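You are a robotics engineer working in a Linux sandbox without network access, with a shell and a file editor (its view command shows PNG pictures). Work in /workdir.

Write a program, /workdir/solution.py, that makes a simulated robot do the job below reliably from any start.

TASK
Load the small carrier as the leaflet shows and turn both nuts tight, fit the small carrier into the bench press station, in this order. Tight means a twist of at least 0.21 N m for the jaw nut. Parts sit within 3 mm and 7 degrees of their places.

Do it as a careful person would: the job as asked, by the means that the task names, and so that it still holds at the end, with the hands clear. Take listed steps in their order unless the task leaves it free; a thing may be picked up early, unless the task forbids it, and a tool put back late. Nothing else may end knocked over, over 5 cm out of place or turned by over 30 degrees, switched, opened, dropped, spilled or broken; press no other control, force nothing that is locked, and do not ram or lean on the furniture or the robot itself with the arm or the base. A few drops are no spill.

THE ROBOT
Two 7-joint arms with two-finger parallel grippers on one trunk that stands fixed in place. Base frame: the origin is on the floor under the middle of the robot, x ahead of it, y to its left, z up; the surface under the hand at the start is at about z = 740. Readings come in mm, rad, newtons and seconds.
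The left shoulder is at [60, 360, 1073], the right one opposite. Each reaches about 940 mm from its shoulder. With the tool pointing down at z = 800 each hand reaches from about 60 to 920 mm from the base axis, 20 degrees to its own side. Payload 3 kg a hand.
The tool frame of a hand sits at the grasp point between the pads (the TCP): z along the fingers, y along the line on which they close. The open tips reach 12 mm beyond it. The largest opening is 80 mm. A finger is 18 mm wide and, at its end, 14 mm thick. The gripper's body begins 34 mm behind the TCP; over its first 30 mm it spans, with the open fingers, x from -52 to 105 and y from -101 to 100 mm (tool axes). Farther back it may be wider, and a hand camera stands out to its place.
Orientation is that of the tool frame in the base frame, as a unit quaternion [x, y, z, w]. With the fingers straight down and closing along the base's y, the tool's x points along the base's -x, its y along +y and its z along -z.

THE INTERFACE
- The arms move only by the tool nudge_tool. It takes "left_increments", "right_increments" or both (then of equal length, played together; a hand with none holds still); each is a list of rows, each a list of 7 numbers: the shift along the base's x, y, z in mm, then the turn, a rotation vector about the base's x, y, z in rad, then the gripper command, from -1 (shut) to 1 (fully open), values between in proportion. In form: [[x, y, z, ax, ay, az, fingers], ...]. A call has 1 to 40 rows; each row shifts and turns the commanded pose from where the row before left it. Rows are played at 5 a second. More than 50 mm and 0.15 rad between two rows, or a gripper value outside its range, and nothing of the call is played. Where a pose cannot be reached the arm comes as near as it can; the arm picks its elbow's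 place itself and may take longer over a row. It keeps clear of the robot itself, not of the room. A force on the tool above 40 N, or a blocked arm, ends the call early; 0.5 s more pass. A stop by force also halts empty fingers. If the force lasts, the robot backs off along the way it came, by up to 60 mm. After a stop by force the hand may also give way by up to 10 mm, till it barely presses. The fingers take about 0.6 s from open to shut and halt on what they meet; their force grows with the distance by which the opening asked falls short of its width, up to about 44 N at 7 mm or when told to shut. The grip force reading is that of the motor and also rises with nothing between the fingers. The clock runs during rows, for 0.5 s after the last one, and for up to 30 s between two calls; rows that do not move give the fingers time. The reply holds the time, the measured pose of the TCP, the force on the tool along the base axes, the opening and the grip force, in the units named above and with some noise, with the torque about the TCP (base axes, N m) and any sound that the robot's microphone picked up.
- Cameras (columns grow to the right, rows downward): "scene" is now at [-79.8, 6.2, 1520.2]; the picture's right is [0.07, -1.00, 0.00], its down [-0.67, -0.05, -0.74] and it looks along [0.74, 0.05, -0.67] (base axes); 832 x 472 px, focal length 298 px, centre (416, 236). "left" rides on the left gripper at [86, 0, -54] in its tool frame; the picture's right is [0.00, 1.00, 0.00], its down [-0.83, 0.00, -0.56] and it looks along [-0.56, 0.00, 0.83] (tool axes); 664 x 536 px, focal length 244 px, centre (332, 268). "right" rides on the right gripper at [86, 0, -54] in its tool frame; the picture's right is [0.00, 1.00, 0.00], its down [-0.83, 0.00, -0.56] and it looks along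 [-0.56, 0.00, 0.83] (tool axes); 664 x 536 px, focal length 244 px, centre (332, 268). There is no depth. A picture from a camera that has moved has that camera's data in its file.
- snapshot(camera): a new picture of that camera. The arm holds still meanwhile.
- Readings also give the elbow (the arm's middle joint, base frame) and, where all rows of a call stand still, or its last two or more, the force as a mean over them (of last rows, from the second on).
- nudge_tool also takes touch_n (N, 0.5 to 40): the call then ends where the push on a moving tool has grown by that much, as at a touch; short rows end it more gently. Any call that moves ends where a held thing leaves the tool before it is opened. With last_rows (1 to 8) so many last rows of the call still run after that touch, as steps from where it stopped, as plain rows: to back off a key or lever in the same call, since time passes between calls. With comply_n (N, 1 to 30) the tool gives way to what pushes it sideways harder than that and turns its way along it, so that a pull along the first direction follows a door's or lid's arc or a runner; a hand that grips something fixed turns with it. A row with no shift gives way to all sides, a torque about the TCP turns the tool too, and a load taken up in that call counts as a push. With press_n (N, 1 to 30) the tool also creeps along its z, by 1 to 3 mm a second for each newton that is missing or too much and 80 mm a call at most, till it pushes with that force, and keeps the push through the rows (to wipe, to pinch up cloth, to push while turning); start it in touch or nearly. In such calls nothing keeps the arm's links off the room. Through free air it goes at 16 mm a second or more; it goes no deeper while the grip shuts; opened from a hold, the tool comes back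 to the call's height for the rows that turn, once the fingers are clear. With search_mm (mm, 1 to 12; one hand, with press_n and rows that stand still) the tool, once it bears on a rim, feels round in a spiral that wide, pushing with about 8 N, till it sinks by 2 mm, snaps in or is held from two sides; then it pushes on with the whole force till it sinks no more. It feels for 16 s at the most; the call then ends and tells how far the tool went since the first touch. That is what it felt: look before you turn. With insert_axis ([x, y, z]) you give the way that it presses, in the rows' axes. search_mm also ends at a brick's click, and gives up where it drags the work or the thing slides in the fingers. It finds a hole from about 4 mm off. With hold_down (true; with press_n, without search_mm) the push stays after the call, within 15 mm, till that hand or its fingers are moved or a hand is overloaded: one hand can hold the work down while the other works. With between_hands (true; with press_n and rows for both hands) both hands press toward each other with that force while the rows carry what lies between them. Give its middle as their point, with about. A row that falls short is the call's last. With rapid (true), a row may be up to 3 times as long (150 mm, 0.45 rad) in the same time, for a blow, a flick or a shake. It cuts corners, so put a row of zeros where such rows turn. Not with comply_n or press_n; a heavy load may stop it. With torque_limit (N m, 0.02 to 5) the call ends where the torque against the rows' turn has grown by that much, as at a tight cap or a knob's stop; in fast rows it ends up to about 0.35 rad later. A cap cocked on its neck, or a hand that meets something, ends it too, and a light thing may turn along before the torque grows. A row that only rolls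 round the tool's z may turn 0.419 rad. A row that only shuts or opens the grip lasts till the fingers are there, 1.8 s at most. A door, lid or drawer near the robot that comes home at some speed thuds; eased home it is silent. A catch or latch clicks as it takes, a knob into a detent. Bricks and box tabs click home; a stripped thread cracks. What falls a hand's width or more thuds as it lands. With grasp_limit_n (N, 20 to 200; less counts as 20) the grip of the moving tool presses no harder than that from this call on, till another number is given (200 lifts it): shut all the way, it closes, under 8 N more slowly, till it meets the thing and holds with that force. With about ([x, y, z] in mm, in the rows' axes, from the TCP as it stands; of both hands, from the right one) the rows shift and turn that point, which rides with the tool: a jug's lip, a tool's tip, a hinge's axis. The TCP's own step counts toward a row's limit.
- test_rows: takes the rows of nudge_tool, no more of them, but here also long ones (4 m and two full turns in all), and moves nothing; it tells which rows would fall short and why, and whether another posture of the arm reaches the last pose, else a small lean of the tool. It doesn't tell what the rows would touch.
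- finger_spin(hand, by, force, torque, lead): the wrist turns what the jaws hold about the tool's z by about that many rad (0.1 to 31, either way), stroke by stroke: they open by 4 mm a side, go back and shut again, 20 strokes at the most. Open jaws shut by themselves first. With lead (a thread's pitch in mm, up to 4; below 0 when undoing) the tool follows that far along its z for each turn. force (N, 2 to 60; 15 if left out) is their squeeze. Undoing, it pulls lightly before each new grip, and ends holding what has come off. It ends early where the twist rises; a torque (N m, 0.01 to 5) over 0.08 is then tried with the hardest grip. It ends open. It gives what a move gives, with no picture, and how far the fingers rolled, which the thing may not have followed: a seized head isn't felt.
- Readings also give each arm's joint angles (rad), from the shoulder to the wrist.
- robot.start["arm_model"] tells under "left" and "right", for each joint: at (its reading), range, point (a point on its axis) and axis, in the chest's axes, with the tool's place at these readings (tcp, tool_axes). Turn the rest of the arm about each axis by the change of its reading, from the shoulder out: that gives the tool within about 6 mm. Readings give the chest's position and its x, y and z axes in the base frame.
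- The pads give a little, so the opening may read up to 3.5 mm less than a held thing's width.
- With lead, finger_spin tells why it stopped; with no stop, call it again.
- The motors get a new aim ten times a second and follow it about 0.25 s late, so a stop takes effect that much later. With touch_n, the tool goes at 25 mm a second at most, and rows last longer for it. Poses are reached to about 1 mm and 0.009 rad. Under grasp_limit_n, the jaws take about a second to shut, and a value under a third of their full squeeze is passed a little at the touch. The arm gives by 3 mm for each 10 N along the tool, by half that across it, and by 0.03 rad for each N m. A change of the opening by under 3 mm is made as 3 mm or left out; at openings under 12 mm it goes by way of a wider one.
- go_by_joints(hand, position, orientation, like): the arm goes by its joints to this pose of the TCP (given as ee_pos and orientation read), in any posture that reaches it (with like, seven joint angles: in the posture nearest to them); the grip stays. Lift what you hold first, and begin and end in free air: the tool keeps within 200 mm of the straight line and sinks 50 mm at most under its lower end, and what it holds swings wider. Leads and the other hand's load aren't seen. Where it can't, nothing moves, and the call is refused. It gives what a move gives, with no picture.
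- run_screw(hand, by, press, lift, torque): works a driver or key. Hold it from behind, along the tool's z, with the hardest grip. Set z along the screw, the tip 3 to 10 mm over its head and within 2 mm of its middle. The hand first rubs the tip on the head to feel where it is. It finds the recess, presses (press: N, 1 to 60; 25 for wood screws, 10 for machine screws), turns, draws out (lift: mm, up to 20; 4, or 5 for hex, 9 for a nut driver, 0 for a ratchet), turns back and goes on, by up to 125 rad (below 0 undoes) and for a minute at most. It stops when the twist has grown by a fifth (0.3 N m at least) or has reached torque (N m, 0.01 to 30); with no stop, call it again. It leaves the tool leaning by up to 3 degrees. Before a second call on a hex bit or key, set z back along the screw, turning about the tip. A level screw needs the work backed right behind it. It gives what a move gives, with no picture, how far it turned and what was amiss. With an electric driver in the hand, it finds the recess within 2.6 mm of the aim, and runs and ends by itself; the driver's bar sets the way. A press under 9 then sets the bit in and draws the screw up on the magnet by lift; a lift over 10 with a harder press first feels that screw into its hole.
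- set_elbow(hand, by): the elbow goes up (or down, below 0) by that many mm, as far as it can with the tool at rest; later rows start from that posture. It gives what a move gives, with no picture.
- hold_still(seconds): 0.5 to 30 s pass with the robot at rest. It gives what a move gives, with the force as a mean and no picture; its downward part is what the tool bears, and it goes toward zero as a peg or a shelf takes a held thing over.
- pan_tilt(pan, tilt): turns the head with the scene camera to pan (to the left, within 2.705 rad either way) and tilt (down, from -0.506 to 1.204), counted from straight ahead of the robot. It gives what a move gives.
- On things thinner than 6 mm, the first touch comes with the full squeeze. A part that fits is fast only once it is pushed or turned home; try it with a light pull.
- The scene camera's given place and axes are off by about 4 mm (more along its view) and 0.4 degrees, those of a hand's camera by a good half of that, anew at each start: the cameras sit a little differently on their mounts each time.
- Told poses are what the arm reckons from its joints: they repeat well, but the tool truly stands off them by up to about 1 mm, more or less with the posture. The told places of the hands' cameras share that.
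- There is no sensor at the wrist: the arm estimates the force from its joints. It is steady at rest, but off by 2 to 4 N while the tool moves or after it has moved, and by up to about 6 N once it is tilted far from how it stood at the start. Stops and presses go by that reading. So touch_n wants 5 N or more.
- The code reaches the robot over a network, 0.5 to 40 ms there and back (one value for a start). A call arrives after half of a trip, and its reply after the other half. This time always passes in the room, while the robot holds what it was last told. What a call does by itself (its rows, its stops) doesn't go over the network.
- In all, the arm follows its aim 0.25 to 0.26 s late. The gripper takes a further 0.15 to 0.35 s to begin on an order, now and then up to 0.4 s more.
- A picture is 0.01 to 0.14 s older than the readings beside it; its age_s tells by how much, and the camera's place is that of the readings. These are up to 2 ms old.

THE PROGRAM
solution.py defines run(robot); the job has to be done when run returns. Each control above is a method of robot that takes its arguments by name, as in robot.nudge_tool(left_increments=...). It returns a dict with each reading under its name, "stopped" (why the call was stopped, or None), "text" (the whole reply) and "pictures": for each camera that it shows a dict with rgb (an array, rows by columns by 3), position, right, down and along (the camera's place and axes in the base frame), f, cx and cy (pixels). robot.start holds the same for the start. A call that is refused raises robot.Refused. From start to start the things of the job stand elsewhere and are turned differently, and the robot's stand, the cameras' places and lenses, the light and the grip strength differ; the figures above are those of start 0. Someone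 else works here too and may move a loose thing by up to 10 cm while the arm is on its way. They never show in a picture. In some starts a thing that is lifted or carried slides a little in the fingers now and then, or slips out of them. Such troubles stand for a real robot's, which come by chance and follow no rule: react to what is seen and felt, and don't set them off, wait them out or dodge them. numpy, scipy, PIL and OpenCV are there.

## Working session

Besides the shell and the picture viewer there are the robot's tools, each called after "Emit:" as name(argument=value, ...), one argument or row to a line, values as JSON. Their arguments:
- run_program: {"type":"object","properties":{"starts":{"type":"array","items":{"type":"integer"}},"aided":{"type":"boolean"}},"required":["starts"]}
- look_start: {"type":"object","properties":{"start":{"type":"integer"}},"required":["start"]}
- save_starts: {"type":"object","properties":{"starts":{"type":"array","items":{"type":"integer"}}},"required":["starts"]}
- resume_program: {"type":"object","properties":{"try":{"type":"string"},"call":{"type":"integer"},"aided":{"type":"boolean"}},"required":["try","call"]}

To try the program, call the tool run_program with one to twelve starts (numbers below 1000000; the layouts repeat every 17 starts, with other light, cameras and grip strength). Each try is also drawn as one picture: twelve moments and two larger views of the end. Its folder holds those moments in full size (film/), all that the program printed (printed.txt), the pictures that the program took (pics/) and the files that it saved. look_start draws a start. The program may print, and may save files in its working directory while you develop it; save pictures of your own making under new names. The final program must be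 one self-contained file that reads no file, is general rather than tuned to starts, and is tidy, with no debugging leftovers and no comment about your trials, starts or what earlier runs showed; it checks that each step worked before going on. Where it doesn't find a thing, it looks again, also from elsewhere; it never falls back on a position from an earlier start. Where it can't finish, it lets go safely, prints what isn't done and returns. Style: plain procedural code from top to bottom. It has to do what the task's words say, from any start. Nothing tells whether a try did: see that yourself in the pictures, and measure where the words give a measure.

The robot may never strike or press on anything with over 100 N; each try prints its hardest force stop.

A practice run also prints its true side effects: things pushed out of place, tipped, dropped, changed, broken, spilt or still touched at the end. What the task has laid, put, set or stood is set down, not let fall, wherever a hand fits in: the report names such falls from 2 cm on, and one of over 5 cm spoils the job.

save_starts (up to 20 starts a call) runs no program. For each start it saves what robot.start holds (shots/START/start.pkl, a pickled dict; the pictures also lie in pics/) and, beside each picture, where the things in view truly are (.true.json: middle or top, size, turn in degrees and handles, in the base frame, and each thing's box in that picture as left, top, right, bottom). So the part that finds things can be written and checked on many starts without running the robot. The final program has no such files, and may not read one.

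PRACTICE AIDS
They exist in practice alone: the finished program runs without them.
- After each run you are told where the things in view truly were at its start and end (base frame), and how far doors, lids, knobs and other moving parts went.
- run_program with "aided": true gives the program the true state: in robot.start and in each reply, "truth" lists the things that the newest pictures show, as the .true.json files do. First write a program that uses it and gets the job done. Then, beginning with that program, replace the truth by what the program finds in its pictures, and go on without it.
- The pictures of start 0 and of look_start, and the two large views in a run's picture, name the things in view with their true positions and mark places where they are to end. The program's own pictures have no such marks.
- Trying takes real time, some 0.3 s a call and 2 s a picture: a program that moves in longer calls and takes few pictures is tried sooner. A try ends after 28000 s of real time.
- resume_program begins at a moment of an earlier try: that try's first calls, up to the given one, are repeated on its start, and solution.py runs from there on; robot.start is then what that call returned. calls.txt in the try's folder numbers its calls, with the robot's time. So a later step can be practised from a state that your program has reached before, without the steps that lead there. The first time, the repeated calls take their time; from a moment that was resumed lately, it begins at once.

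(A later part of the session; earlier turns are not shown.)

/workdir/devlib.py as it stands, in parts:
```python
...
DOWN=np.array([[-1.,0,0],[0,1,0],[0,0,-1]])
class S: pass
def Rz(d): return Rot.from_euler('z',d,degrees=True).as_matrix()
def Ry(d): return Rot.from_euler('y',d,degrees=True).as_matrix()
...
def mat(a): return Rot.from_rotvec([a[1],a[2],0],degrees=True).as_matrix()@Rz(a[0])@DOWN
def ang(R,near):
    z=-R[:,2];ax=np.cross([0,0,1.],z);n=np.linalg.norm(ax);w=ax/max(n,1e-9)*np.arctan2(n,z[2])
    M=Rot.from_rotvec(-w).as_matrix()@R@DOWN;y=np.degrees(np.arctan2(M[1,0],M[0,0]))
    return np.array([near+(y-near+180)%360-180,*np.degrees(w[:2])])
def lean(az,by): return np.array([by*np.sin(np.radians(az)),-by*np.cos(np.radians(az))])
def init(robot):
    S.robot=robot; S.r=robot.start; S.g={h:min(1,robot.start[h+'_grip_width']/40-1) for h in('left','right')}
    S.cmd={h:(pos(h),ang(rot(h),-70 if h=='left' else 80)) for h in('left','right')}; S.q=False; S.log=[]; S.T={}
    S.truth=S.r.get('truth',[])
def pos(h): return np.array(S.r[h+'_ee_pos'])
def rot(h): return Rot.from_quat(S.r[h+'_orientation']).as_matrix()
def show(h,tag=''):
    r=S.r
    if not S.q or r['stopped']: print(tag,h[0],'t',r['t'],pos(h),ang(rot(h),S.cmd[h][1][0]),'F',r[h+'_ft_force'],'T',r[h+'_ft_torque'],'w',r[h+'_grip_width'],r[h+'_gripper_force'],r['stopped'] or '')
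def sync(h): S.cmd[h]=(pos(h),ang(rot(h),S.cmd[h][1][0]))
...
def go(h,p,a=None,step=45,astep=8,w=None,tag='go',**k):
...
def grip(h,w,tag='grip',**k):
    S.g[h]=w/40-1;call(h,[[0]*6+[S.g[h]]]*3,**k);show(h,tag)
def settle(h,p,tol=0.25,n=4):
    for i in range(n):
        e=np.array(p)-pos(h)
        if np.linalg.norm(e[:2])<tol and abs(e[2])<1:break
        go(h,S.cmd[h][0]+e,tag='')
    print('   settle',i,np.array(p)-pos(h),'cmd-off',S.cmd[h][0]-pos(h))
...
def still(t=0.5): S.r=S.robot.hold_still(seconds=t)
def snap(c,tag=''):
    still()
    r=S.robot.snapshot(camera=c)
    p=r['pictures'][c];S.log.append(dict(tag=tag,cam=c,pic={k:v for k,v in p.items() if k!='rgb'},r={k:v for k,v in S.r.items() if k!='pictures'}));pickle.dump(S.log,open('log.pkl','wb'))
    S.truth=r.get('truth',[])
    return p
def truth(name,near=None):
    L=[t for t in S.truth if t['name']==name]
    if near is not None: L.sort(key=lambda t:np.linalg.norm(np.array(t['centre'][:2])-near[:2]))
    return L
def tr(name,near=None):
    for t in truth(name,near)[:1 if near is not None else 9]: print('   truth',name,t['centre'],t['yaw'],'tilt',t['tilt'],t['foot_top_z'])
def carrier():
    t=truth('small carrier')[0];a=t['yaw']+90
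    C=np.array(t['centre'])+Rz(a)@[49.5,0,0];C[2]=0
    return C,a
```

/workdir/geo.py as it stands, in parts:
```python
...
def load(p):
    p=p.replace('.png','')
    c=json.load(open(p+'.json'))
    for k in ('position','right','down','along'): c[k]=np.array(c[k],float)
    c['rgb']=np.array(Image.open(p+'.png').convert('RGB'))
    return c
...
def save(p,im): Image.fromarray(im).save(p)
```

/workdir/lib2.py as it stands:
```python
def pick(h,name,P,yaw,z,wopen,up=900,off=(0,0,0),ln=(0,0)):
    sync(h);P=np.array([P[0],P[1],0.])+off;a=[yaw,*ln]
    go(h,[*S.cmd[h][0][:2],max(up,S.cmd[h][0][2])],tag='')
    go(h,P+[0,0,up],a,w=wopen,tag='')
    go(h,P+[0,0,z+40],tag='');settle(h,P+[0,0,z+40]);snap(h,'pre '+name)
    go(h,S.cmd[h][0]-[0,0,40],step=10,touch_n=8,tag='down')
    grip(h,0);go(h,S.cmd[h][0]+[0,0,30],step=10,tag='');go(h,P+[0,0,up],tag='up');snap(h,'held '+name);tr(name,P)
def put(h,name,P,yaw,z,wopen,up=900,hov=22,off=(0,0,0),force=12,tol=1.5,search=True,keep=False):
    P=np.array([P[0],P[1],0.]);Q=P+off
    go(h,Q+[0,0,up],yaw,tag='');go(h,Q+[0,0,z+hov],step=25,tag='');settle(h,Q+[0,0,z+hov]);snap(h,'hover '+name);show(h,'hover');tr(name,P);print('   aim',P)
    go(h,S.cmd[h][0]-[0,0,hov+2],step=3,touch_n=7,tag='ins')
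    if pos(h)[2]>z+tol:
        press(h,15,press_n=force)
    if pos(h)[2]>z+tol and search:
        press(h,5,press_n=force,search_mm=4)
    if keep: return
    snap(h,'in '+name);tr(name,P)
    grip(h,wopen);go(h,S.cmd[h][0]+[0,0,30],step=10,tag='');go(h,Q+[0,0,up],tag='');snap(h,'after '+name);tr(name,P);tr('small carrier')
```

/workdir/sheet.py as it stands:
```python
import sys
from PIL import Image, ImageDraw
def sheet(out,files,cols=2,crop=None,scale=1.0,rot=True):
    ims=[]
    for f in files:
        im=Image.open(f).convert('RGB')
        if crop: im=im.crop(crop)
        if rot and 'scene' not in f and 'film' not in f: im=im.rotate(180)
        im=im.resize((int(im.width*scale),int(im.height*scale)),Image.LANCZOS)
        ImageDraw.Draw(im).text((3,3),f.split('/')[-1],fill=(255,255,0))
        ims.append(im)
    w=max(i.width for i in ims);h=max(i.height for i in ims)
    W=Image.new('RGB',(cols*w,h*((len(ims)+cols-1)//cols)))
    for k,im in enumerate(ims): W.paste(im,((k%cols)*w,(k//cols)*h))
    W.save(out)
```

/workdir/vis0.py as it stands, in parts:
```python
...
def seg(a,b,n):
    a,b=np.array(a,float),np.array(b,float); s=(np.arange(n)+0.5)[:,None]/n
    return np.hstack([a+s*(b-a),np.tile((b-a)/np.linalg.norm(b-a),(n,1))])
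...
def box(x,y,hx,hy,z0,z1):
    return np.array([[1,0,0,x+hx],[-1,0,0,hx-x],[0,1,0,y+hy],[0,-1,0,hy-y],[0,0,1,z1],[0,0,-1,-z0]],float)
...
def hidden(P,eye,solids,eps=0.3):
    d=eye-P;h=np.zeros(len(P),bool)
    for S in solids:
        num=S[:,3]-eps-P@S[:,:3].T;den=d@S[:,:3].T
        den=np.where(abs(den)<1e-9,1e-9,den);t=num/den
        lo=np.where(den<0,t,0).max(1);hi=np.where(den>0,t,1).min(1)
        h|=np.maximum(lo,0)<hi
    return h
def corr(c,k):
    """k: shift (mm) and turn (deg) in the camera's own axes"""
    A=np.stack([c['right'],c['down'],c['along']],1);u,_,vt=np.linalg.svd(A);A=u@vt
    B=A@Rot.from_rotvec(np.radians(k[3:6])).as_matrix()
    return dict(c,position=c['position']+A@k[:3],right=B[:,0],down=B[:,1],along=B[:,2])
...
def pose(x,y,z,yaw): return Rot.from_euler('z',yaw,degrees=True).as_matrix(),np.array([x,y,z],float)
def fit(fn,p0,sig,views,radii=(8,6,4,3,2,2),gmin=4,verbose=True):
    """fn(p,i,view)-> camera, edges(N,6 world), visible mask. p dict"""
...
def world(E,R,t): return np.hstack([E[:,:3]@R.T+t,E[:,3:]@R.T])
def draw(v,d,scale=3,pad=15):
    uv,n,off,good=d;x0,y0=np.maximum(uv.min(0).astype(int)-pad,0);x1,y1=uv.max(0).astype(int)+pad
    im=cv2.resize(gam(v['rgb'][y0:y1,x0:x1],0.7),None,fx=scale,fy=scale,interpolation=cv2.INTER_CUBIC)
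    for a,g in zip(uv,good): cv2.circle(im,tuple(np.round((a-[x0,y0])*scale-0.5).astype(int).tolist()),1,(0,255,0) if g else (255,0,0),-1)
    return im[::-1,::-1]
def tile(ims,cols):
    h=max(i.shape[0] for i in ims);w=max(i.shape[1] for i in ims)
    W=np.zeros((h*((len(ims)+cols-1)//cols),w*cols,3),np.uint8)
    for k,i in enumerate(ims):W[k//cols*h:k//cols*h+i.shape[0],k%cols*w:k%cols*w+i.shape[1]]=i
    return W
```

Emit:
resume_program(
  try="012_start1",
  call=284,
  aided=true,
)

```text
start 1: the program ran to its end; ended at 994 s after 184 calls; force stops 0; side effects: sc carrier is still touched; picture: runs/013_start1/film.png
truly, at the start (base frame, mm): small carrier middle [653.0, 122.0, 789.0], turned -89.0 degrees; carrier dowel middle [652.0, 483.0, 757.0], turned -105.0 degrees; side plate middle [703.0, 444.0, 767.0], turned -105.0 degrees; carrier dowel middle [640.0, 440.0, 757.0], turned -105.0 degrees; side plate middle [678.0, 347.0, 767.0], turned -105.0 degrees; nylon pad middle [777.0, 309.0, 758.0], turned -105.0 degrees; finned head middle [808.0, 429.0, 781.0], turned -105.0 degrees; clamp jaw middle [769.0, -145.0, 763.0], turned -107.0 degrees; short guide middle [667.0, -44.0, 764.0], turned -107.0 degrees; guide drift middle [641.0, -128.0, 761.0], turned -107.0 degrees; short guide middle [654.0, -86.0, 764.0], turned -107.0 degrees; guide drift middle [628.0, -170.0, 761.0], turned -107.0 degrees; jaw nut middle [717.0, -87.0, 765.0], turned -107.0 degrees; jaw nut middle [693.0, -163.0, 765.0], turned -107.0 degrees; bench press station top [910.0, 90.0, 770.0], turned -90.0 degrees; jaw board middle [710.0, -127.0, 752.0], turned -107.0 degrees
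truly, at the end (base frame, mm): small carrier middle [599.0, 103.0, 817.0], turned -91.0 degrees; side plate middle [598.0, 103.0, 793.0], turned -91.0 degrees; nylon pad middle [636.0, 102.0, 771.0], turned -91.0 degrees; finned head middle [645.0, 102.0, 801.0], turned -91.0 degrees; clamp jaw middle [655.0, 102.0, 831.0], turned -91.0 degrees; short guide middle [656.0, 120.0, 832.0], turned -91.0 degrees; guide drift middle [663.0, 119.0, 854.0], turned -91.0 degrees; short guide middle [655.0, 83.0, 832.0], turned -91.0 degrees; guide drift middle [663.0, 84.0, 854.0], turned -91.0 degrees; jaw nut middle [660.0, 168.0, 844.0], turned 75.0 degrees; jaw nut middle [657.0, 36.0, 843.0], turned 155.0 degrees; bench press station top [910.0, 90.0, 770.0], turned -90.0 degrees; jaw board middle [710.0, -127.0, 752.0], turned -107.0 degrees; head board middle [734.0, 384.0, 747.0], turned -105.0 degrees
[0.21 0.13 0.2 ] cmd-off [ 0.13  0.43 -0.3 ]
   truth guide drift [641.0, 119.0, 870.0] -91.0 tilt 0 [854.0, 887.0]
   aim [640.81 119.13   0.  ]
ins r t 928.7 [641.3 119.4 858.8] [89.03  0.16 -0.  ] F [0.8, 0.2, -0.1] T [0.06, 0.04, -0.03] w 14.9 34.4 stopped in row 13 (right hand): the force on the tool changed by as much as was asked; the commanded pose now lies on the row's line, as far along as the tool got
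   truth guide drift [642.0, 119.0, 843.0] -92.0 tilt 0 [827.0, 860.0]
   truth guide drift [642.0, 119.0, 843.0] -91.0 tilt 0 [827.0, 860.0]
   truth small carrier [591.0, 102.0, 789.0] -91.0 tilt 0 [740.0, 838.0]
   settle 3 [1.  0.4 0. ] cmd-off [ 0.2  0.2 -0.6]
   truth guide drift [628.0, -170.0, 906.0] -107.0 tilt 0 [889.0, 923.0]
   settle 0 [-0.12 -0.16 -0.3 ] cmd-off [-0.12 -0.16 -0.3 ]
   truth guide drift [640.0, 83.0, 872.0] -91.0 tilt 0 [856.0, 889.0]
   aim [640.18  83.14   0.  ]
ins r t 961.3 [640.8  83.8 857.7] [89.03  0.   -0.  ] F [0.5, -0.4, 0.8] T [0.13, -0.14, 0.02] w 14.9 33.4 stopped in row 13 (right hand): the force on the tool changed by as much as was asked; the commanded pose now lies on the row's line, as far along as the tool got
   truth guide drift [641.0, 84.0, 843.0] -91.0 tilt 0 [827.0, 860.0]
   truth guide drift [641.0, 84.0, 843.0] -91.0 tilt 0 [827.0, 860.0]
   truth small carrier [591.0, 102.0, 789.0] -91.0 tilt 0 [740.0, 838.0]
go l t 977.2 [521.4 102.  899.5] [ -0.7   -0.04 -24.96] F [-1.9, 0.2, 3.0] T [-0.19, -0.09, 0.02] w 55.9 0.0 
go l t 978.4 [531.4 102.  806. ] [ -0.94  -0.32 -24.96] F [-0.2, 0.9, 1.2] T [-0.36, 0.3, 0.02] w 55.9 0.1 
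go l t 981.9 [551.3 102.7 762.6] [ -0.94  -0.2  -24.96] F [-1.3, -1.4, 2.3] T [0.13, -0.02, -0.11] w 55.9 0.1 
grip l t 983.4 [551.4 102.7 762.6] [ -1.06  -0.35 -24.95] F [-3.1, 0.0, 2.6] T [-0.22, -0.3, -0.2] w 27.8 33.8 
go l t 986.0 [552.6 102.6 779.8] [ -0.94  -0.43 -24.48] F [-0.2, -1.3, -7.4] T [0.01, 0.41, -0.17] w 28.0 34.3 
   truth small carrier [595.0, 103.0, 801.0] -91.0 tilt 7 [740.0, 862.0]
   truth small carrier [595.0, 103.0, 801.0] -91.0 tilt 7 [740.0, 863.0]
 l t 990.6 [552.6 102.8 780.5] [ -0.94  -0.43 -24.59] F [0.4, -2.0, -5.5] T [0.05, 0.05, -0.25] w 28.0 33.9 
go l t 992.6 [552.6 103.  804.7] [ -0.94  -0.32 -24.48] F [1.1, -1.1, -9.9] T [-0.17, 0.3, -0.3] w 28.0 34.4 
   truth small carrier [599.0, 103.0, 817.0] -91.0 tilt 17 [740.0, 894.0]
 l t 993.6 [552.4 102.9 804.6] [ -0.94  -0.32 -24.6 ] F [1.5, -1.9, -8.4] T [-0.15, 0.45, -0.18] w 28.0 34.5
```

```bash
cd /workdir; cut -c1-220 runs/013_start1/printed.txt | sed -E 's/stopped in row ([0-9]+).*/STOP\1/' | head -64 | grep -v -e '^up' -e settle
```

```text
[640.49 101.14   0.  ] -1.0
   truth jaw nut [642.0, 168.0, 832.0] 154.0 tilt 0 [825.0, 840.0]
twist 0.35 turned 39.65369759825626 [ 0.    0.05 -0.13] [ 0.04 -0.09 -0.04] [ 0.02 -0.05 -0.06] [-1.2, 0.8, 1.0] 
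   truth jaw nut [642.0, 167.0, 832.0] 114.0 tilt 0 [825.0, 840.0]
   truth small carrier [591.0, 102.0, 789.0] -91.0 tilt 0 [740.0, 838.0]
   truth clamp jaw [641.0, 102.0, 819.0] -91.0 tilt 0 [814.0, 825.0]
   truth jaw nut [639.0, 35.0, 831.0] 156.0 tilt 0 [824.0, 839.0]
twist 0.35 turned 1.0563880415549534 [ 0.07  0.14 -0.02] [-0.01  0.01 -0.17] [-0.06  0.22 -0.23] [3.4, 3.2, -0.3] STOP3
   truth jaw nut [639.0, 35.0, 831.0] 156.0 tilt 0 [824.0, 839.0]
   truth small carrier [591.0, 102.0, 789.0] -91.0 tilt 0 [740.0, 838.0]
   truth clamp jaw [641.0, 101.0, 819.0] -91.0 tilt 0 [813.0, 825.0]
   truth jaw nut [642.0, 167.0, 832.0] 114.0 tilt 0 [825.0, 840.0]
twist 0.35 turned 39.56884221263002 [ 0.15  0.15 -0.06] [ 0.02 -0.19 -0.02] [ 0.08 -0.17 -0.1 ] [-0.2, -0.3, -1.1] 
   truth jaw nut [642.0, 167.0, 832.0] 74.0 tilt 0 [825.0, 840.0]
   truth small carrier [591.0, 102.0, 789.0] -91.0 tilt 0 [740.0, 838.0]
   truth clamp jaw [641.0, 101.0, 819.0] -91.0 tilt 0 [814.0, 825.0]
   truth short guide [667.0, -44.0, 898.0] -107.0 tilt 1 [878.0, 918.0]
   truth short guide [641.0, 119.0, 851.0] -92.0 tilt 1 [831.0, 871.0]
   aim [640.81 119.13   0.  ]
ins r t 866.0 [641.4 119.6 842.1] [88.87  0.16  0.16] F [-1.1, 0.5, 0.0] T [0.05, -0.13, -0.04] w 11.0 34.2 STOP13
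   truth short guide [641.0, 119.0, 820.0] -91.0 tilt 1 [800.0, 840.0]
   truth short guide [641.0, 119.0, 820.0] -91.0 tilt 0 [800.0, 840.0]
   truth small carrier [591.0, 102.0, 789.0] -91.0 tilt 0 [740.0, 838.0]
   truth short guide [653.0, -87.0, 897.0] -107.0 tilt 1 [877.0, 917.0]
   truth short guide [640.0, 83.0, 850.0] -91.0 tilt 1 [830.0, 870.0]
   aim [640.18  83.14   0.  ]
ins r t 897.1 [639.9  83.7 855.3] [89.03 -0.16  0.  ] F [-0.5, -0.3, -0.4] T [0.18, -0.14, -0.07] w 11.0 33.6 STOP9
   truth short guide [640.0, 83.0, 820.0] -91.0 tilt 0 [800.0, 840.0]
   truth short guide [640.0, 83.0, 820.0] -91.0 tilt 0 [800.0, 840.0]
   truth small carrier [591.0, 102.0, 789.0] -91.0 tilt 0 [740.0, 838.0]
   truth guide drift [641.0, -129.0, 905.0] -107.0 tilt 0 [888.0, 921.0]
   truth guide drift [641.0, 119.0, 870.0] -91.0 tilt 0 [854.0, 887.0]
   aim [640.81 119.13   0.  ]
ins r t 928.7 [641.3 119.4 858.8] [89.03  0.16 -0.  ] F [0.8, 0.2, -0.1] T [0.06, 0.04, -0.03] w 14.9 34.4 STOP13
   truth guide drift [642.0, 119.0, 843.0] -92.0 tilt 0 [827.0, 860.0]
   truth guide drift [642.0, 119.0, 843.0] -91.0 tilt 0 [827.0, 860.0]
   truth small carrier [591.0, 102.0, 789.0] -91.0 tilt 0 [740.0, 838.0]
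   truth guide drift [628.0, -170.0, 906.0] -107.0 tilt 0 [889.0, 923.0]
   truth guide drift [640.0, 83.0, 872.0] -91.0 tilt 0 [856.0, 889.0]
   aim [640.18  83.14   0.  ]
ins r t 961.3 [640.8  83.8 857.7] [89.03  0.   -0.  ] F [0.5, -0.4, 0.8] T [0.13, -0.14, 0.02] w 14.9 33.4 STOP13
   truth guide drift [641.0, 84.0, 843.0] -91.0 tilt 0 [827.0, 860.0]
   truth guide drift [641.0, 84.0, 843.0] -91.0 tilt 0 [827.0, 860.0]
   truth small carrier [591.0, 102.0, 789.0] -91.0 tilt 0 [740.0, 838.0]
go l t 977.2 [521.4 102.  899.5] [ -0.7   -0.04 -24.96] F [-1.9, 0.2, 3.0] T [-0.19, -0.09, 0.02] w 55.9 0.0 
go l t 978.4 [531.4 102.  806. ] [ -0.94  -0.32 -24.96] F [-0.2, 0.9, 1.2] T [-0.36, 0.3, 0.02] w 55.9 0.1 
go l t 981.9 [551.3 102.7 762.6] [ -0.94  -0.2  -24.96] F [-1.3, -1.4, 2.3] T [0.13, -0.02, -0.11] w 55.9 0.1 
grip l t 983.4 [551.4 102.7 762.6] [ -1.06  -0.35 -24.95] F [-3.1, 0.0, 2.6] T [-0.22, -0.3, -0.2] w 27.8 33.8 
go l t 986.0 [552.6 102.6 779.8] [ -0.94  -0.43 -24.48] F [-0.2, -1.3, -7.4] T [0.01, 0.41, -0.17] w 28.0 34.3 
   truth small carrier [595.0, 103.0, 801.0] -91.0 tilt 7 [740.0, 862.0]
   truth small carrier [595.0, 103.0, 801.0] -91.0 tilt 7 [740.0, 863.0]
 l t 990.6 [552.6 102.8 780.5] [ -0.94  -0.43 -24.59] F [0.4, -2.0, -5.5] T [0.05, 0.05, -0.25] w 28.0 33.9 
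go l t 992.6 [552.6 103.  804.7] [ -0.94  -0.32 -24.48] F [1.1, -1.1, -9.9] T [-0.17, 0.3, -0.3] w 28.0 34.4 
```

```bash
cd /workdir && cat > e11.py <<'EOF'
CAM=np.array([86.,0,-54])
def side(tgt,tag):
    A=[70,*lean(70,42)];R=mat(A);al=R@np.array([-0.56,0,0.83])
    return np.array(tgt)-al*230-R@CAM,A
def run(robot):
    init(robot);h='right'
    j=S.r[h+'_joint angles'];S.cmd[h]=(pos(h),ang(rot(h),np.degrees(j[0]+j[2]-j[6])))
    snap('scene');C,a=carrier();print(C,a)
    at=lambda x,y:C+Rz(a)@[x,y,0]
    go(h,[*pos(h)[:2],900],w=80,tag='')
    R=Rz(90)@Ry(-20)@DOWN;al=R@np.array([-0.56,0,0.83])
    go(h,at(-110,0)+[0,0,790]-al*300-R@CAM,ang(R,90))
    h='left'
    G=at(-110,0)
    go(h,G+[0,0,900],a,w=50,tag='');go(h,G+[0,0,772],tag='')
    grip(h,26);still();show(h,'pre')
    for i in range(3):
        go(h,S.cmd[h][0]-[0,0,4],step=0.5,tag='');show(h,'push')
    grip(h,50);go(h,G+[0,0,790],tag='');sync(h)
    G=at(-66,0)+[0,0,765]
    go(h,G+[0,0,25],[a,*lean(a,8)],w=44,tag='');settle(h,G+[0,0,25]);go(h,S.cmd[h][0]-[0,0,25],step=5,touch_n=8);snap('right')
    go(h,S.cmd[h][0],[a,*lean(a,35)],astep=0.7,touch_n=6);snap('right');tr('small carrier')
    grip(h,0);A=S.cmd[h][1]
    go(h,G+[0,0,15],step=3);snap('right');tr('small carrier');show(h)
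    go(h,G+[0,0,40],step=3);snap('right');tr('small carrier');show(h)
    still(5);snap('right');tr('small carrier');show(h)
EOF
cat devlib.py lib2.py e11.py > solution.py
```

```text
(no output)
```

Emit:
resume_program(
  try="012_start1",
  call=284,
  aided=true,
)

```text
start 1: the program ran to its end; ended at 833 s after 34 calls; force stops 0; side effects: sc carrier is still touched; picture: runs/014_start1/film.png
truly, at the start (base frame, mm): small carrier middle [653.0, 122.0, 789.0], turned -89.0 degrees; carrier dowel middle [652.0, 483.0, 757.0], turned -105.0 degrees; side plate middle [703.0, 444.0, 767.0], turned -105.0 degrees; carrier dowel middle [640.0, 440.0, 757.0], turned -105.0 degrees; side plate middle [678.0, 347.0, 767.0], turned -105.0 degrees; nylon pad middle [777.0, 309.0, 758.0], turned -105.0 degrees; finned head middle [808.0, 429.0, 781.0], turned -105.0 degrees; clamp jaw middle [769.0, -145.0, 763.0], turned -107.0 degrees; short guide middle [667.0, -44.0, 764.0], turned -107.0 degrees; guide drift middle [641.0, -128.0, 761.0], turned -107.0 degrees; short guide middle [654.0, -86.0, 764.0], turned -107.0 degrees; guide drift middle [628.0, -170.0, 761.0], turned -107.0 degrees; jaw nut middle [717.0, -87.0, 765.0], turned -107.0 degrees; jaw nut middle [693.0, -163.0, 765.0], turned -107.0 degrees; bench press station top [910.0, 90.0, 770.0], turned -90.0 degrees; jaw board middle [710.0, -127.0, 752.0], turned -107.0 degrees
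truly, at the end (base frame, mm): small carrier middle [599.0, 102.0, 817.0], turned -91.0 degrees; side plate middle [599.0, 102.0, 794.0], turned -91.0 degrees; nylon pad middle [637.0, 101.0, 771.0], turned -91.0 degrees; finned head middle [646.0, 101.0, 801.0], turned -91.0 degrees; clamp jaw middle [656.0, 101.0, 832.0], turned -91.0 degrees; short guide middle [667.0, -44.0, 764.0], turned -107.0 degrees; guide drift middle [641.0, -128.0, 761.0], turned -107.0 degrees; short guide middle [654.0, -86.0, 764.0], turned -107.0 degrees; guide drift middle [628.0, -170.0, 761.0], turned -107.0 degrees; jaw nut middle [660.0, 167.0, 844.0], turned 152.0 degrees; jaw nut middle [658.0, 35.0, 843.0], turned 155.0 degrees; bench press station top [910.0, 90.0, 770.0], turned -90.0 degrees; jaw board middle [710.0, -127.0, 752.0], turned -107.0 degrees; head board middle [734.0, 384.0, 747.0], turned -105.0 degrees
[640.49 101.14   0.  ] -1.0
go r t 787.7 [531.4 -40.8 945.5] [89.92 20.11  0.07] F [1.2, 1.1, 0.1] T [-0.03, 0.1, -0.19] w 79.6 0.0 
grip l t 792.5 [530.1 103.  772.4] [-1.03  0.    0.23] F [1.6, 0.8, 2.0] T [-0.05, 0.14, 0.08] w 28.0 7.0 
pre l t 793.5 [530.1 103.  772.4] [-1.03  0.    0.23] F [1.5, 1.0, 2.3] T [-0.22, 0.2, 0.01] w 28.0 7.3 
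push l t 795.7 [530.5 103.1 771.2] [-1.03  0.    0.11] F [-1.5, 1.9, 8.7] T [-0.06, 0.02, 0.02] w 28.0 7.3 
push l t 797.8 [531.3 103.2 767.9] [-1.03  0.   -0.  ] F [-0.8, 1.0, 8.0] T [-0.04, -0.11, -0.11] w 27.8 6.8 
push l t 799.9 [531. 103. 763.] [-0.92  0.    0.11] F [1.2, 0.6, 8.9] T [0.0, -0.06, 0.06] w 28.0 6.8 
grip l t 801.7 [531. 103. 763.] [-1.03  0.    0.23] F [1.3, -0.1, 1.2] T [-0.03, -0.05, 0.02] w 50.0 0.0 
   settle 3 [-0.1   0.09  0.2 ] cmd-off [-0.89  0.34  0.4 ]
go l t 808.0 [574.5 102.3 765.3] [-0.92 -0.07 -8.15] F [-0.1, -1.0, 0.1] T [0.1, 0.06, -0.05] w 44.0 0.1 
go l t 817.4 [574.4 101.9 765.4] [ -0.96  -0.52 -34.8 ] F [2.7, -1.4, 1.1] T [0.03, 0.59, -0.41] w 44.0 0.1 
   truth small carrier [591.0, 103.0, 789.0] -91.0 tilt 0 [740.0, 838.0]
grip l t 820.0 [574.4 102.  765.4] [ -0.96  -0.64 -34.8 ] F [-1.3, -1.3, 1.1] T [0.0, 0.76, -0.62] w 32.0 33.3 
go l t 821.5 [576.  101.6 777.4] [ -0.96  -0.75 -34.43] F [0.9, -1.7, -10.1] T [-0.3, 0.57, -0.19] w 31.9 34.1 
   truth small carrier [595.0, 102.0, 799.0] -91.0 tilt 6 [740.0, 858.0]
 l t 822.6 [576.  101.7 777.4] [ -0.96  -0.64 -34.44] F [0.3, -2.3, -9.5] T [-0.29, 0.58, -0.15] w 31.9 34.7 
go l t 825.0 [575.6 101.4 800.6] [ -0.96  -0.51 -33.6 ] F [2.0, 0.1, -12.0] T [-0.28, 1.17, -0.07] w 31.9 33.9 
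   truth small carrier [599.0, 102.0, 817.0] -91.0 tilt 17 [740.0, 895.0]
 l t 826.0 [575.9 101.4 800.9] [ -0.96  -0.51 -33.46] F [1.5, -0.4, -12.5] T [-0.23, 1.3, -0.15] w 31.9 33.3 
   truth small carrier [599.0, 102.0, 817.0] -91.0 tilt 17 [740.0, 895.0]
 l t 832.6 [575.9 101.4 800.9] [ -0.96  -0.51 -33.46] F [1.7, -0.3, -12.5] T [-0.24, 1.26, -0.13] w 31.9 33.7
```

```bash
cd /workdir; python -c "
from sheet import *
import glob
sheet('pics/a.png',sorted(glob.glob('runs/014_start1/pics/*_right.png'))[-5:-1],2,crop=(130,60,534,360),scale=1.3)"
```

```text
(no output)
```

View /workdir/pics/a.png

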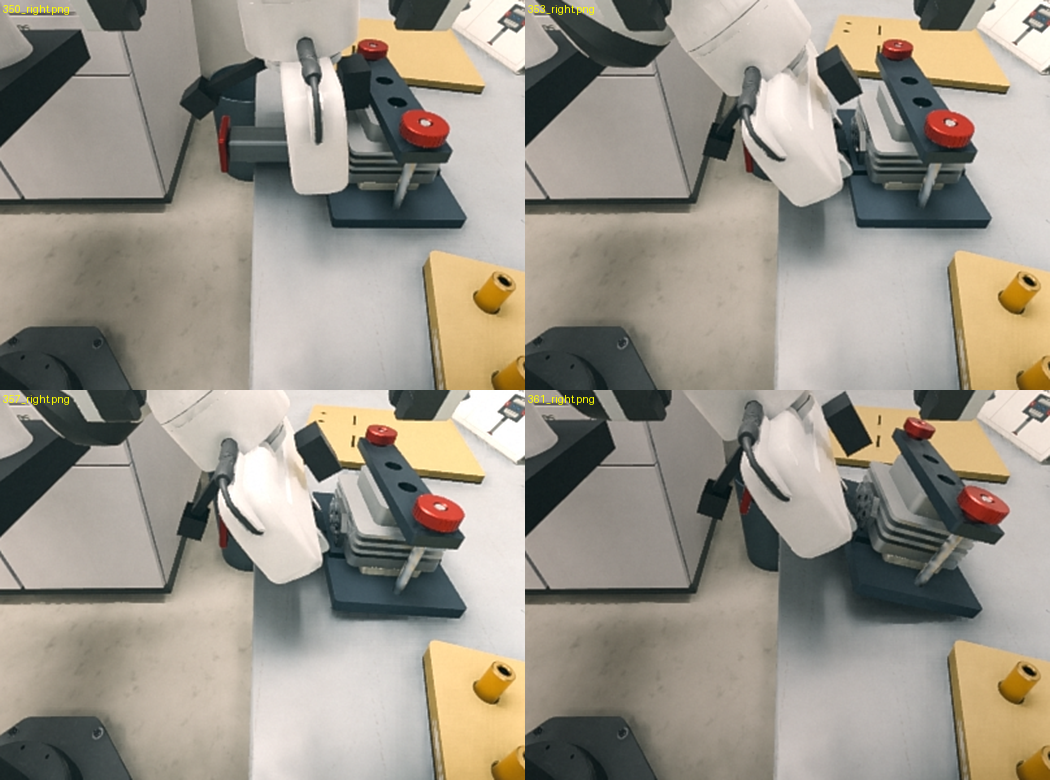

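```bash
cd /workdir && ls runs/004_start2/pics | grep png | tr '\n' ' '; python -c "
from sheet import *
from PIL import Image
a=Image.open('runs/007_start13/pics/008_left.png').rotate(180).crop((200,50,470,220)).resize((945,595),Image.BICUBIC)
b=Image.open('runs/007_start13/pics/015_left.png').rotate(180).crop((0,130,270,400)).resize((595,595),Image.BICUBIC)
W=Image.new('RGB',(1540,595));W.paste(a,(0,0));W.paste(b,(945,0));W.save('pics/a.png')"
```

```text
000_left.png 000_right.png 000_scene.png 003_left.png 006_left.png 008_left.png 010_left.png 013_left.png 015_left.png 017_left.png 020_left.png 022_left.png 024_left.png 027_left.png 030_left.png 032_left.png 035_left.png 037_left.png 039_left.png 041_left.png 045_left.png 049_right.png 051_right.png 053_right.png 056_right.png 059_right.png 061_right.png 064_right.png 066_right.png 
```

View /workdir/pics/a.png

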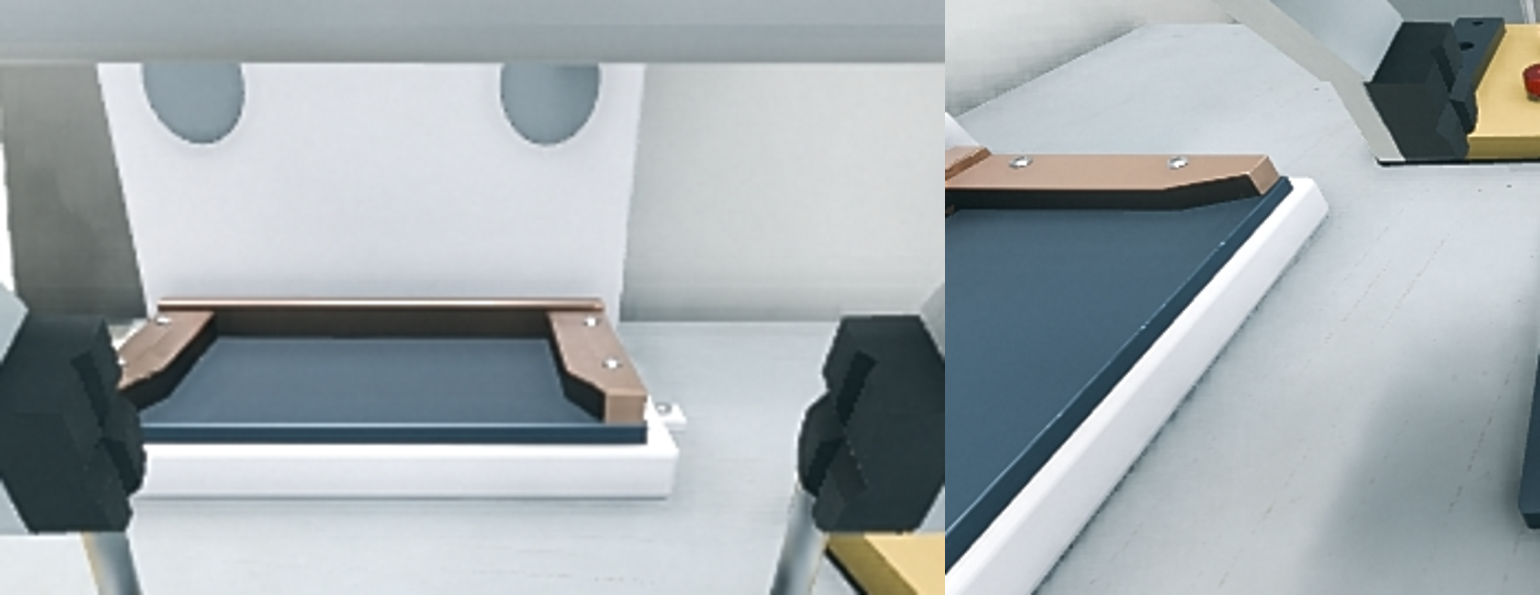

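```bash
cd /workdir && cat > m_press.py <<'EOF'
from vis0 import *
import glob,pickle
K={(13,'left'):[1.39,2.02,.84,.03,-.08,.02],(13,'right'):[-.9,-.81,-1.42,-.03,-.03,.18],(12,'left'):[1.08,.23,3.59,.02,.16,.02],(1,'left'):[1.11,-2.34,-1.91,.1,-.08,.24],(1,'right'):[1.79,.99,1.31,-.07,-.05,.06]}
views=[]
for (st,h),k in K.items():
    F=sorted(glob.glob(f'runs/007_start{st}/pics/0[0-9][0-9]_{h}.png'))[1:]
    for i in ((0,1,2,3,8) if h=='left' else (0,1,2,4)): views.append(corr(load(F[i]),np.array(k)))
p0=dict(x=960,y=90,yaw=0,bx=-72,bz=770,by=110,wz=762,wx=-78,wy=122,rz=782,ri=82,fx=-40,fy=94,rx=-70,ro=110,sx=55,sz=790)
sig={k:3 for k in p0};sig['x']=0.01;sig['bz']=1
def fn(p,i,v,wv):
    R,t=pose(p['x'],p['y'],0,p['yaw']);eye=R.T@(v['position']-t)
    E=[seg((p['bx'],-100,p['bz']),(p['bx'],100,p['bz']),30),seg((p['bx'],-100,p['wz']),(p['bx'],100,p['wz']),30),seg((p['wx'],-100,740),(p['wx'],100,740),30),seg((p['sx'],-75,p['bz']),(p['sx'],75,p['bz']),20)]
    S=[box(p['bx']+100,0,100,p['by'],740,p['bz'])]
    for s in(1,-1):
        for z in(p['rz'],p['bz']):
            E+=[seg((p['fx']+3,s*p['ri'],z),(45,s*p['ri'],z),15),seg((p['rx'],s*p['fy'],z),(p['fx'],s*p['ri'],z),8)]
        E+=[seg((-65,s*p['ro'],p['rz']),(45,s*p['ro'],p['rz']),15),seg((p['rx'],s*(p['fy']+2),p['rz']),(p['rx'],s*(p['ro']-2),p['rz']),4)]
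        S+=[box(10,s*96,50,14,770,p['rz'])]
    E=np.vstack(E)
    return v,world(E,R,t),~hidden(E[:,:3],eye,S) if wv else None
p,dbg=fit(fn,p0,sig,views,radii=(4,4,3,3,2,2,2))
save('pics/f1.png',tile([draw(v,d,2.5) for v,d in list(zip(views,dbg))[:9] if d is not None and len(d[0])>20][:4],2))
EOF
python m_press.py
```

```text
x=960.00(0.01) y=90.15(0.02) yaw=0.08(0.02) bx=-73.18(0.07) bz=770.57(0.04) by=110.00(3.00) wz=764.27(0.06) wx=-76.14(0.07) wy=122.00(3.00) rz=781.43(0.04) ri=82.29(0.03) fx=-38.46(0.21) fy=94.35(0.08) rx=-69.53(0.10) ro=110.36(0.04) sx=56.77(0.16) sz=790.00(3.00)
[(227, 0.97, 0.29), (194, 0.87, 0.37), (122, 0.89, 0.3), (143, 0.86, 0.31), (165, 0.93, 0.4), (167, 0.94, 0.5), (155, 0.94, 0.48), (200, 0.88, 0.43), (175, 0.92, 0.46), (236, 0.97, 0.41), (233, 0.95, 0.44), (165, 0.62, 0.5), (162, 0.62, 0.58), (140, 0.86, 0.53), (229, 0.96, 0.34), (200, 1.0, 0.57), (121, 0.83, 0.47), (165, 0.89, 0.44), (128, 0.95, 0.29), (156, 0.87, 0.56), (174, 0.72, 0.45), (225, 0.62, 0.67), (149, 0.62, 0.68)]
```

View /workdir/pics/f1.png

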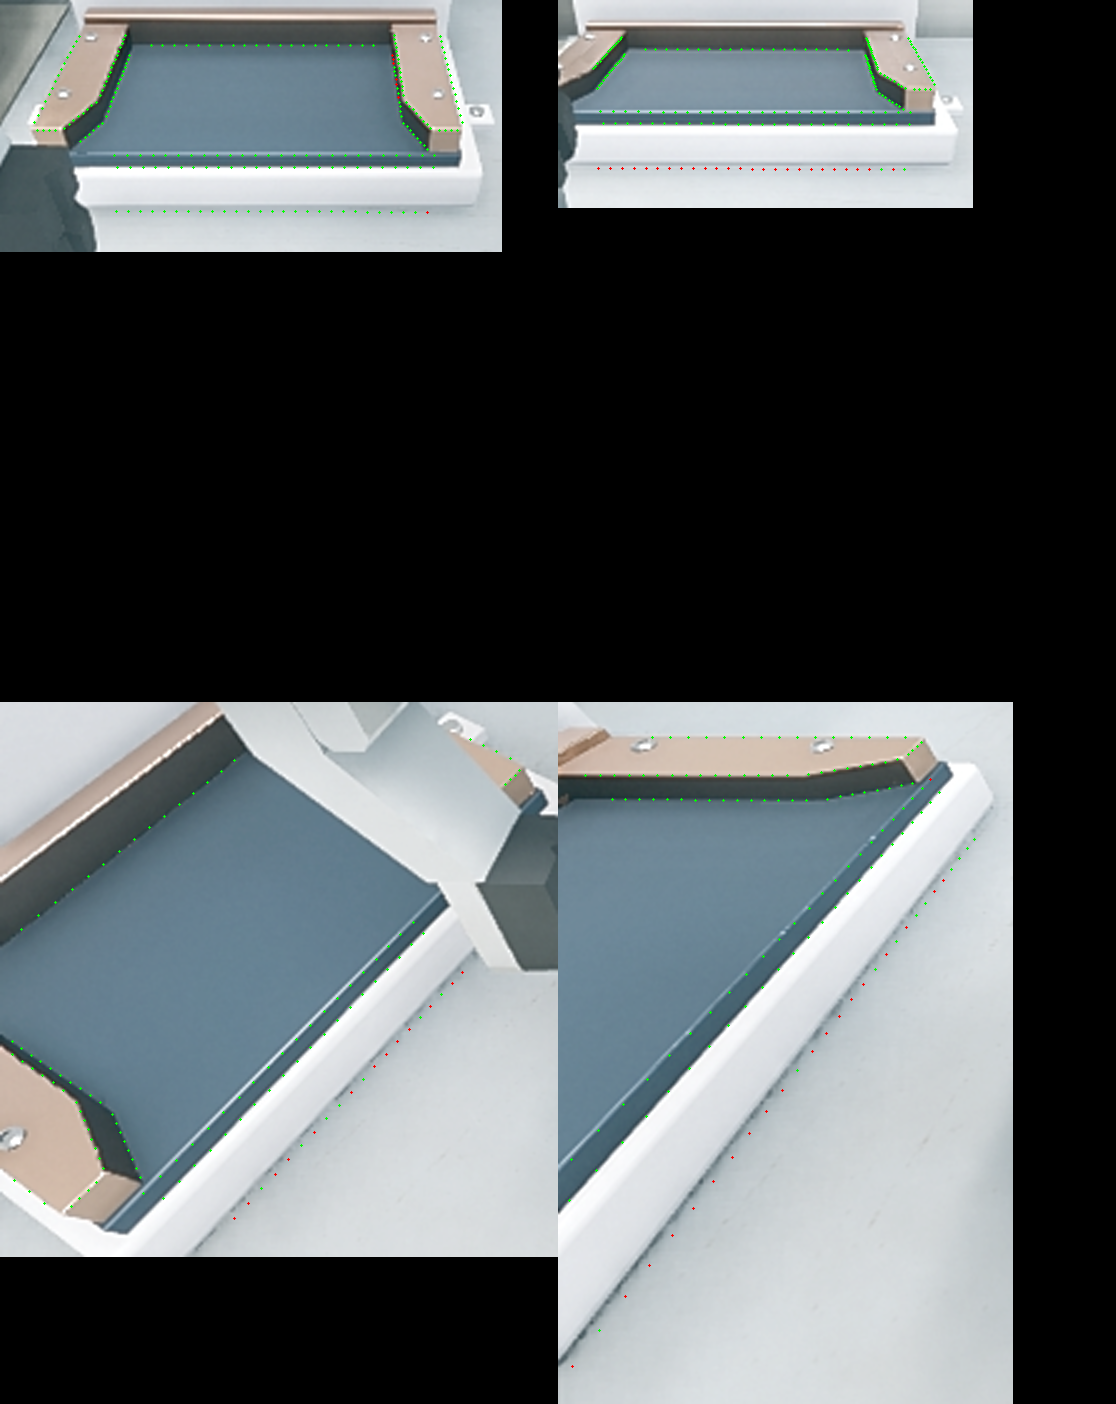

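```bash
cd /workdir && cat > e12.py <<'EOF'
CAM=np.array([86.,0,-54])
def run(robot):
    init(robot);h='right'
    j=S.r[h+'_joint angles'];S.cmd[h]=(pos(h),ang(rot(h),np.degrees(j[0]+j[2]-j[6])))
    snap('scene');C,a=carrier();print(C,a)
    at=lambda x,y:C+Rz(a)@[x,y,0]
    go(h,[*pos(h)[:2],900],w=80,tag='')
    R=Rz(70)@Ry(-30)@DOWN;al=R@np.array([-0.56,0,0.83])
    go(h,np.array([780,90,790])-al*380-R@CAM,ang(R,70))
    h='left'
    G=at(0,0)
    go(h,G+[0,0,920],a-90,w=52,tag='');go(h,G+[0,0,850],tag='');settle(h,G+[0,0,850])
    go(h,S.cmd[h][0]-[0,0,26],step=4,touch_n=6);go(h,S.cmd[h][0]+[0,0,1.5]);snap(h)
    grip(h,0);snap('right');tr('small carrier')
    go(h,G+[0,0,842],step=3);snap('right');tr('small carrier');show(h)
    go(h,[720,90,842],-90,step=10);snap('right');tr('small carrier');show(h)
    go(h,[770,90,856],[-90,0,-11],step=5,astep=1);snap('right');tr('small carrier');show(h)
    go(h,[840,90,858],step=8);snap('right');tr('small carrier');show(h);snap(h)
    go(h,[840,90,846],step=2,touch_n=10);snap('right');tr('small carrier');show(h)
    grip(h,52);go(h,S.cmd[h][0]+[-12,0,60]);snap('right');tr('small carrier');snap(h)
    t=truth('small carrier')[0]
    go(h,[680,90,930],[0,0,-25]);snap(h);snap('scene')
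    G=np.array([886.5,90,770])+Ry(-10)@[-30-110,0,23]
    go(h,G+[-20,0,45],w=50);go(h,G,step=8,touch_n=8);grip(h,0);snap('right');tr('small carrier')
    G=np.array([886.5-140,90,795])
    go(h,G,[0,0,-15],step=3,astep=1);snap('right');tr('small carrier');show(h)
    go(h,G+[60,0,0],[0,0,-20],step=6,touch_n=20);snap('right');tr('small carrier');show(h)
    go(h,[856,90,794],[0,0,-25],step=4,touch_n=20);snap('right');tr('small carrier');show(h)
    grip(h,50);go(h,S.cmd[h][0]+[-30,0,60]);snap(h);snap('scene');tr('small carrier')
EOF
cat devlib.py lib2.py e12.py > solution.py
```

```text
(no output)
```

Emit:
resume_program(
  try="012_start1",
  call=284,
  aided=true,
)

```text
start 1: the program ran to its end; ended at 853 s after 64 calls; force stops 0; side effects: none; picture: runs/015_start1/film.png
truly, at the start (base frame, mm): small carrier middle [653.0, 122.0, 789.0], turned -89.0 degrees; carrier dowel middle [652.0, 483.0, 757.0], turned -105.0 degrees; side plate middle [703.0, 444.0, 767.0], turned -105.0 degrees; carrier dowel middle [640.0, 440.0, 757.0], turned -105.0 degrees; side plate middle [678.0, 347.0, 767.0], turned -105.0 degrees; nylon pad middle [777.0, 309.0, 758.0], turned -105.0 degrees; finned head middle [808.0, 429.0, 781.0], turned -105.0 degrees; clamp jaw middle [769.0, -145.0, 763.0], turned -107.0 degrees; short guide middle [667.0, -44.0, 764.0], turned -107.0 degrees; guide drift middle [641.0, -128.0, 761.0], turned -107.0 degrees; short guide middle [654.0, -86.0, 764.0], turned -107.0 degrees; guide drift middle [628.0, -170.0, 761.0], turned -107.0 degrees; jaw nut middle [717.0, -87.0, 765.0], turned -107.0 degrees; jaw nut middle [693.0, -163.0, 765.0], turned -107.0 degrees; bench press station top [910.0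, 90.0, 770.0], turned -90.0 degrees; jaw board middle [710.0, -127.0, 752.0], turned -107.0 degrees
truly, at the end (base frame, mm): small carrier middle [912.0, 92.0, 819.0], turned -90.0 degrees; side plate middle [918.0, 91.0, 796.0], turned -90.0 degrees; nylon pad middle [962.0, 91.0, 786.0], turned -90.0 degrees; finned head middle [962.0, 91.0, 817.0], turned -90.0 degrees; clamp jaw middle [962.0, 92.0, 849.0], turned -90.0 degrees; short guide middle [667.0, -44.0, 764.0], turned -107.0 degrees; guide drift middle [641.0, -128.0, 761.0], turned -107.0 degrees; short guide middle [654.0, -86.0, 764.0], turned -107.0 degrees; guide drift middle [628.0, -170.0, 761.0], turned -107.0 degrees; jaw nut middle [962.0, 158.0, 862.0], turned 154.0 degrees; jaw nut middle [962.0, 26.0, 861.0], turned 157.0 degrees; bench press station top [910.0, 90.0, 770.0], turned -90.0 degrees; jaw board middle [710.0, -127.0, 752.0], turned -107.0 degrees; head board middle [734.0, 384.0, 747.0], turned -105.0 degrees; carrier leaflet middle [1004.0, 497.0, 873.0], turned -90.0 degrees
-10.79] F [1.2, 0.9, -16.7] T [-0.07, 0.27, -0.07] w 35.8 34.2 
go l t 817.1 [839.8  89.5 855.7] [-89.84   0.18 -10.55] F [0.6, -2.0, -13.3] T [0.23, 0.28, -0.01] w 35.8 33.8 stopped in row 5 (left hand): the force on the tool changed by as much as was asked; the commanded pose now lies on the row's line, as far along as the tool got
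   truth small carrier [799.0, 90.0, 804.0] -90.0 tilt 10 [738.0, 870.0]
 l t 818.1 [839.9  89.7 855.7] [-89.84   0.1  -10.63] F [0.8, -2.3, -14.1] T [0.24, 0.21, 0.03] w 35.8 33.7 
grip l t 820.5 [839.9  89.4 854.8] [-89.84   0.02 -10.87] F [-1.2, -0.6, 1.7] T [-0.07, 0.02, -0.1] w 51.7 0.1 
go l t 821.6 [827.5  89.7 914.6] [-89.84   0.02 -10.87] F [-0.4, -0.7, 0.5] T [-0.03, 0.21, -0.04] w 51.7 0.0 
   truth small carrier [799.0, 90.0, 804.0] -90.0 tilt 10 [738.0, 870.0]
go l t 826.6 [680.5  89.7 928.6] [  0.12   0.37 -25.41] F [-0.5, -0.8, 1.2] T [0.12, 0.24, -0.13] w 51.7 0.1 
go l t 830.1 [725.4  90.1 812.5] [ -0.12   0.32 -25.18] F [0.7, -0.1, 2.4] T [-0.16, 0.27, -0.2] w 51.7 0.1 
go l t 832.5 [745.4  89.8 767.6] [ -0.12   0.32 -25.29] F [-0.5, -1.3, 1.1] T [0.1, 0.03, -0.06] w 51.7 0.1 
grip l t 834.1 [745.3  89.8 767.3] [  0.     0.23 -25.18] F [-1.1, -1.7, 1.8] T [0.13, -0.19, 0.14] w 28.0 33.9 
   truth small carrier [799.0, 91.0, 804.0] -90.0 tilt 10 [738.0, 870.0]
go l t 837.7 [747.   90.  792.1] [ -0.23  -0.03 -14.7 ] F [-0.2, 1.0, -4.7] T [-0.26, 0.47, -0.13] w 28.0 34.0 
   truth small carrier [806.0, 91.0, 819.0] -90.0 tilt 0 [770.0, 868.0]
 l t 838.7 [747.   89.9 792.3] [ -0.23  -0.03 -14.7 ] F [0.5, 0.1, -6.1] T [0.27, 0.38, 0.31] w 28.0 33.5 
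go l t 841.8 [806.9  89.2 794.1] [  0.     0.23 -20.28] F [-2.5, 1.3, -7.7] T [-0.71, 0.31, -0.48] w 28.0 34.2 
   truth small carrier [867.0, 91.0, 820.0] -90.0 tilt 1 [770.0, 870.0]
 l t 842.9 [806.9  89.3 794.1] [  0.     0.23 -20.28] F [-2.4, 0.5, -7.8] T [-0.73, 0.26, -0.51] w 28.0 33.6 
go l t 846.0 [852.9  90.4 792.7] [  0.     0.35 -25.18] F [-14.6, 5.0, -5.8] T [-0.89, 0.29, -0.4] w 28.0 34.0 
   truth small carrier [912.0, 92.0, 819.0] -90.0 tilt 0 [770.0, 868.0]
 l t 847.1 [852.9  90.4 792.7] [ -0.12   0.44 -25.18] F [-14.5, 5.6, -5.7] T [-0.85, 0.3, -0.43] w 28.0 34.0 
grip l t 849.5 [852.8  90.2 792.7] [  0.     0.46 -25.41] F [1.1, -0.4, 2.8] T [-0.05, 0.25, -0.12] w 50.0 0.0 
go l t 850.4 [826.8  89.8 852.1] [  0.     0.46 -25.41] F [1.6, -0.3, 0.7] T [-0.12, 0.39, -0.3] w 50.0 0.1 
   truth small carrier [912.0, 92.0, 819.0] -90.0 tilt 0 [770.0, 868.0]
```

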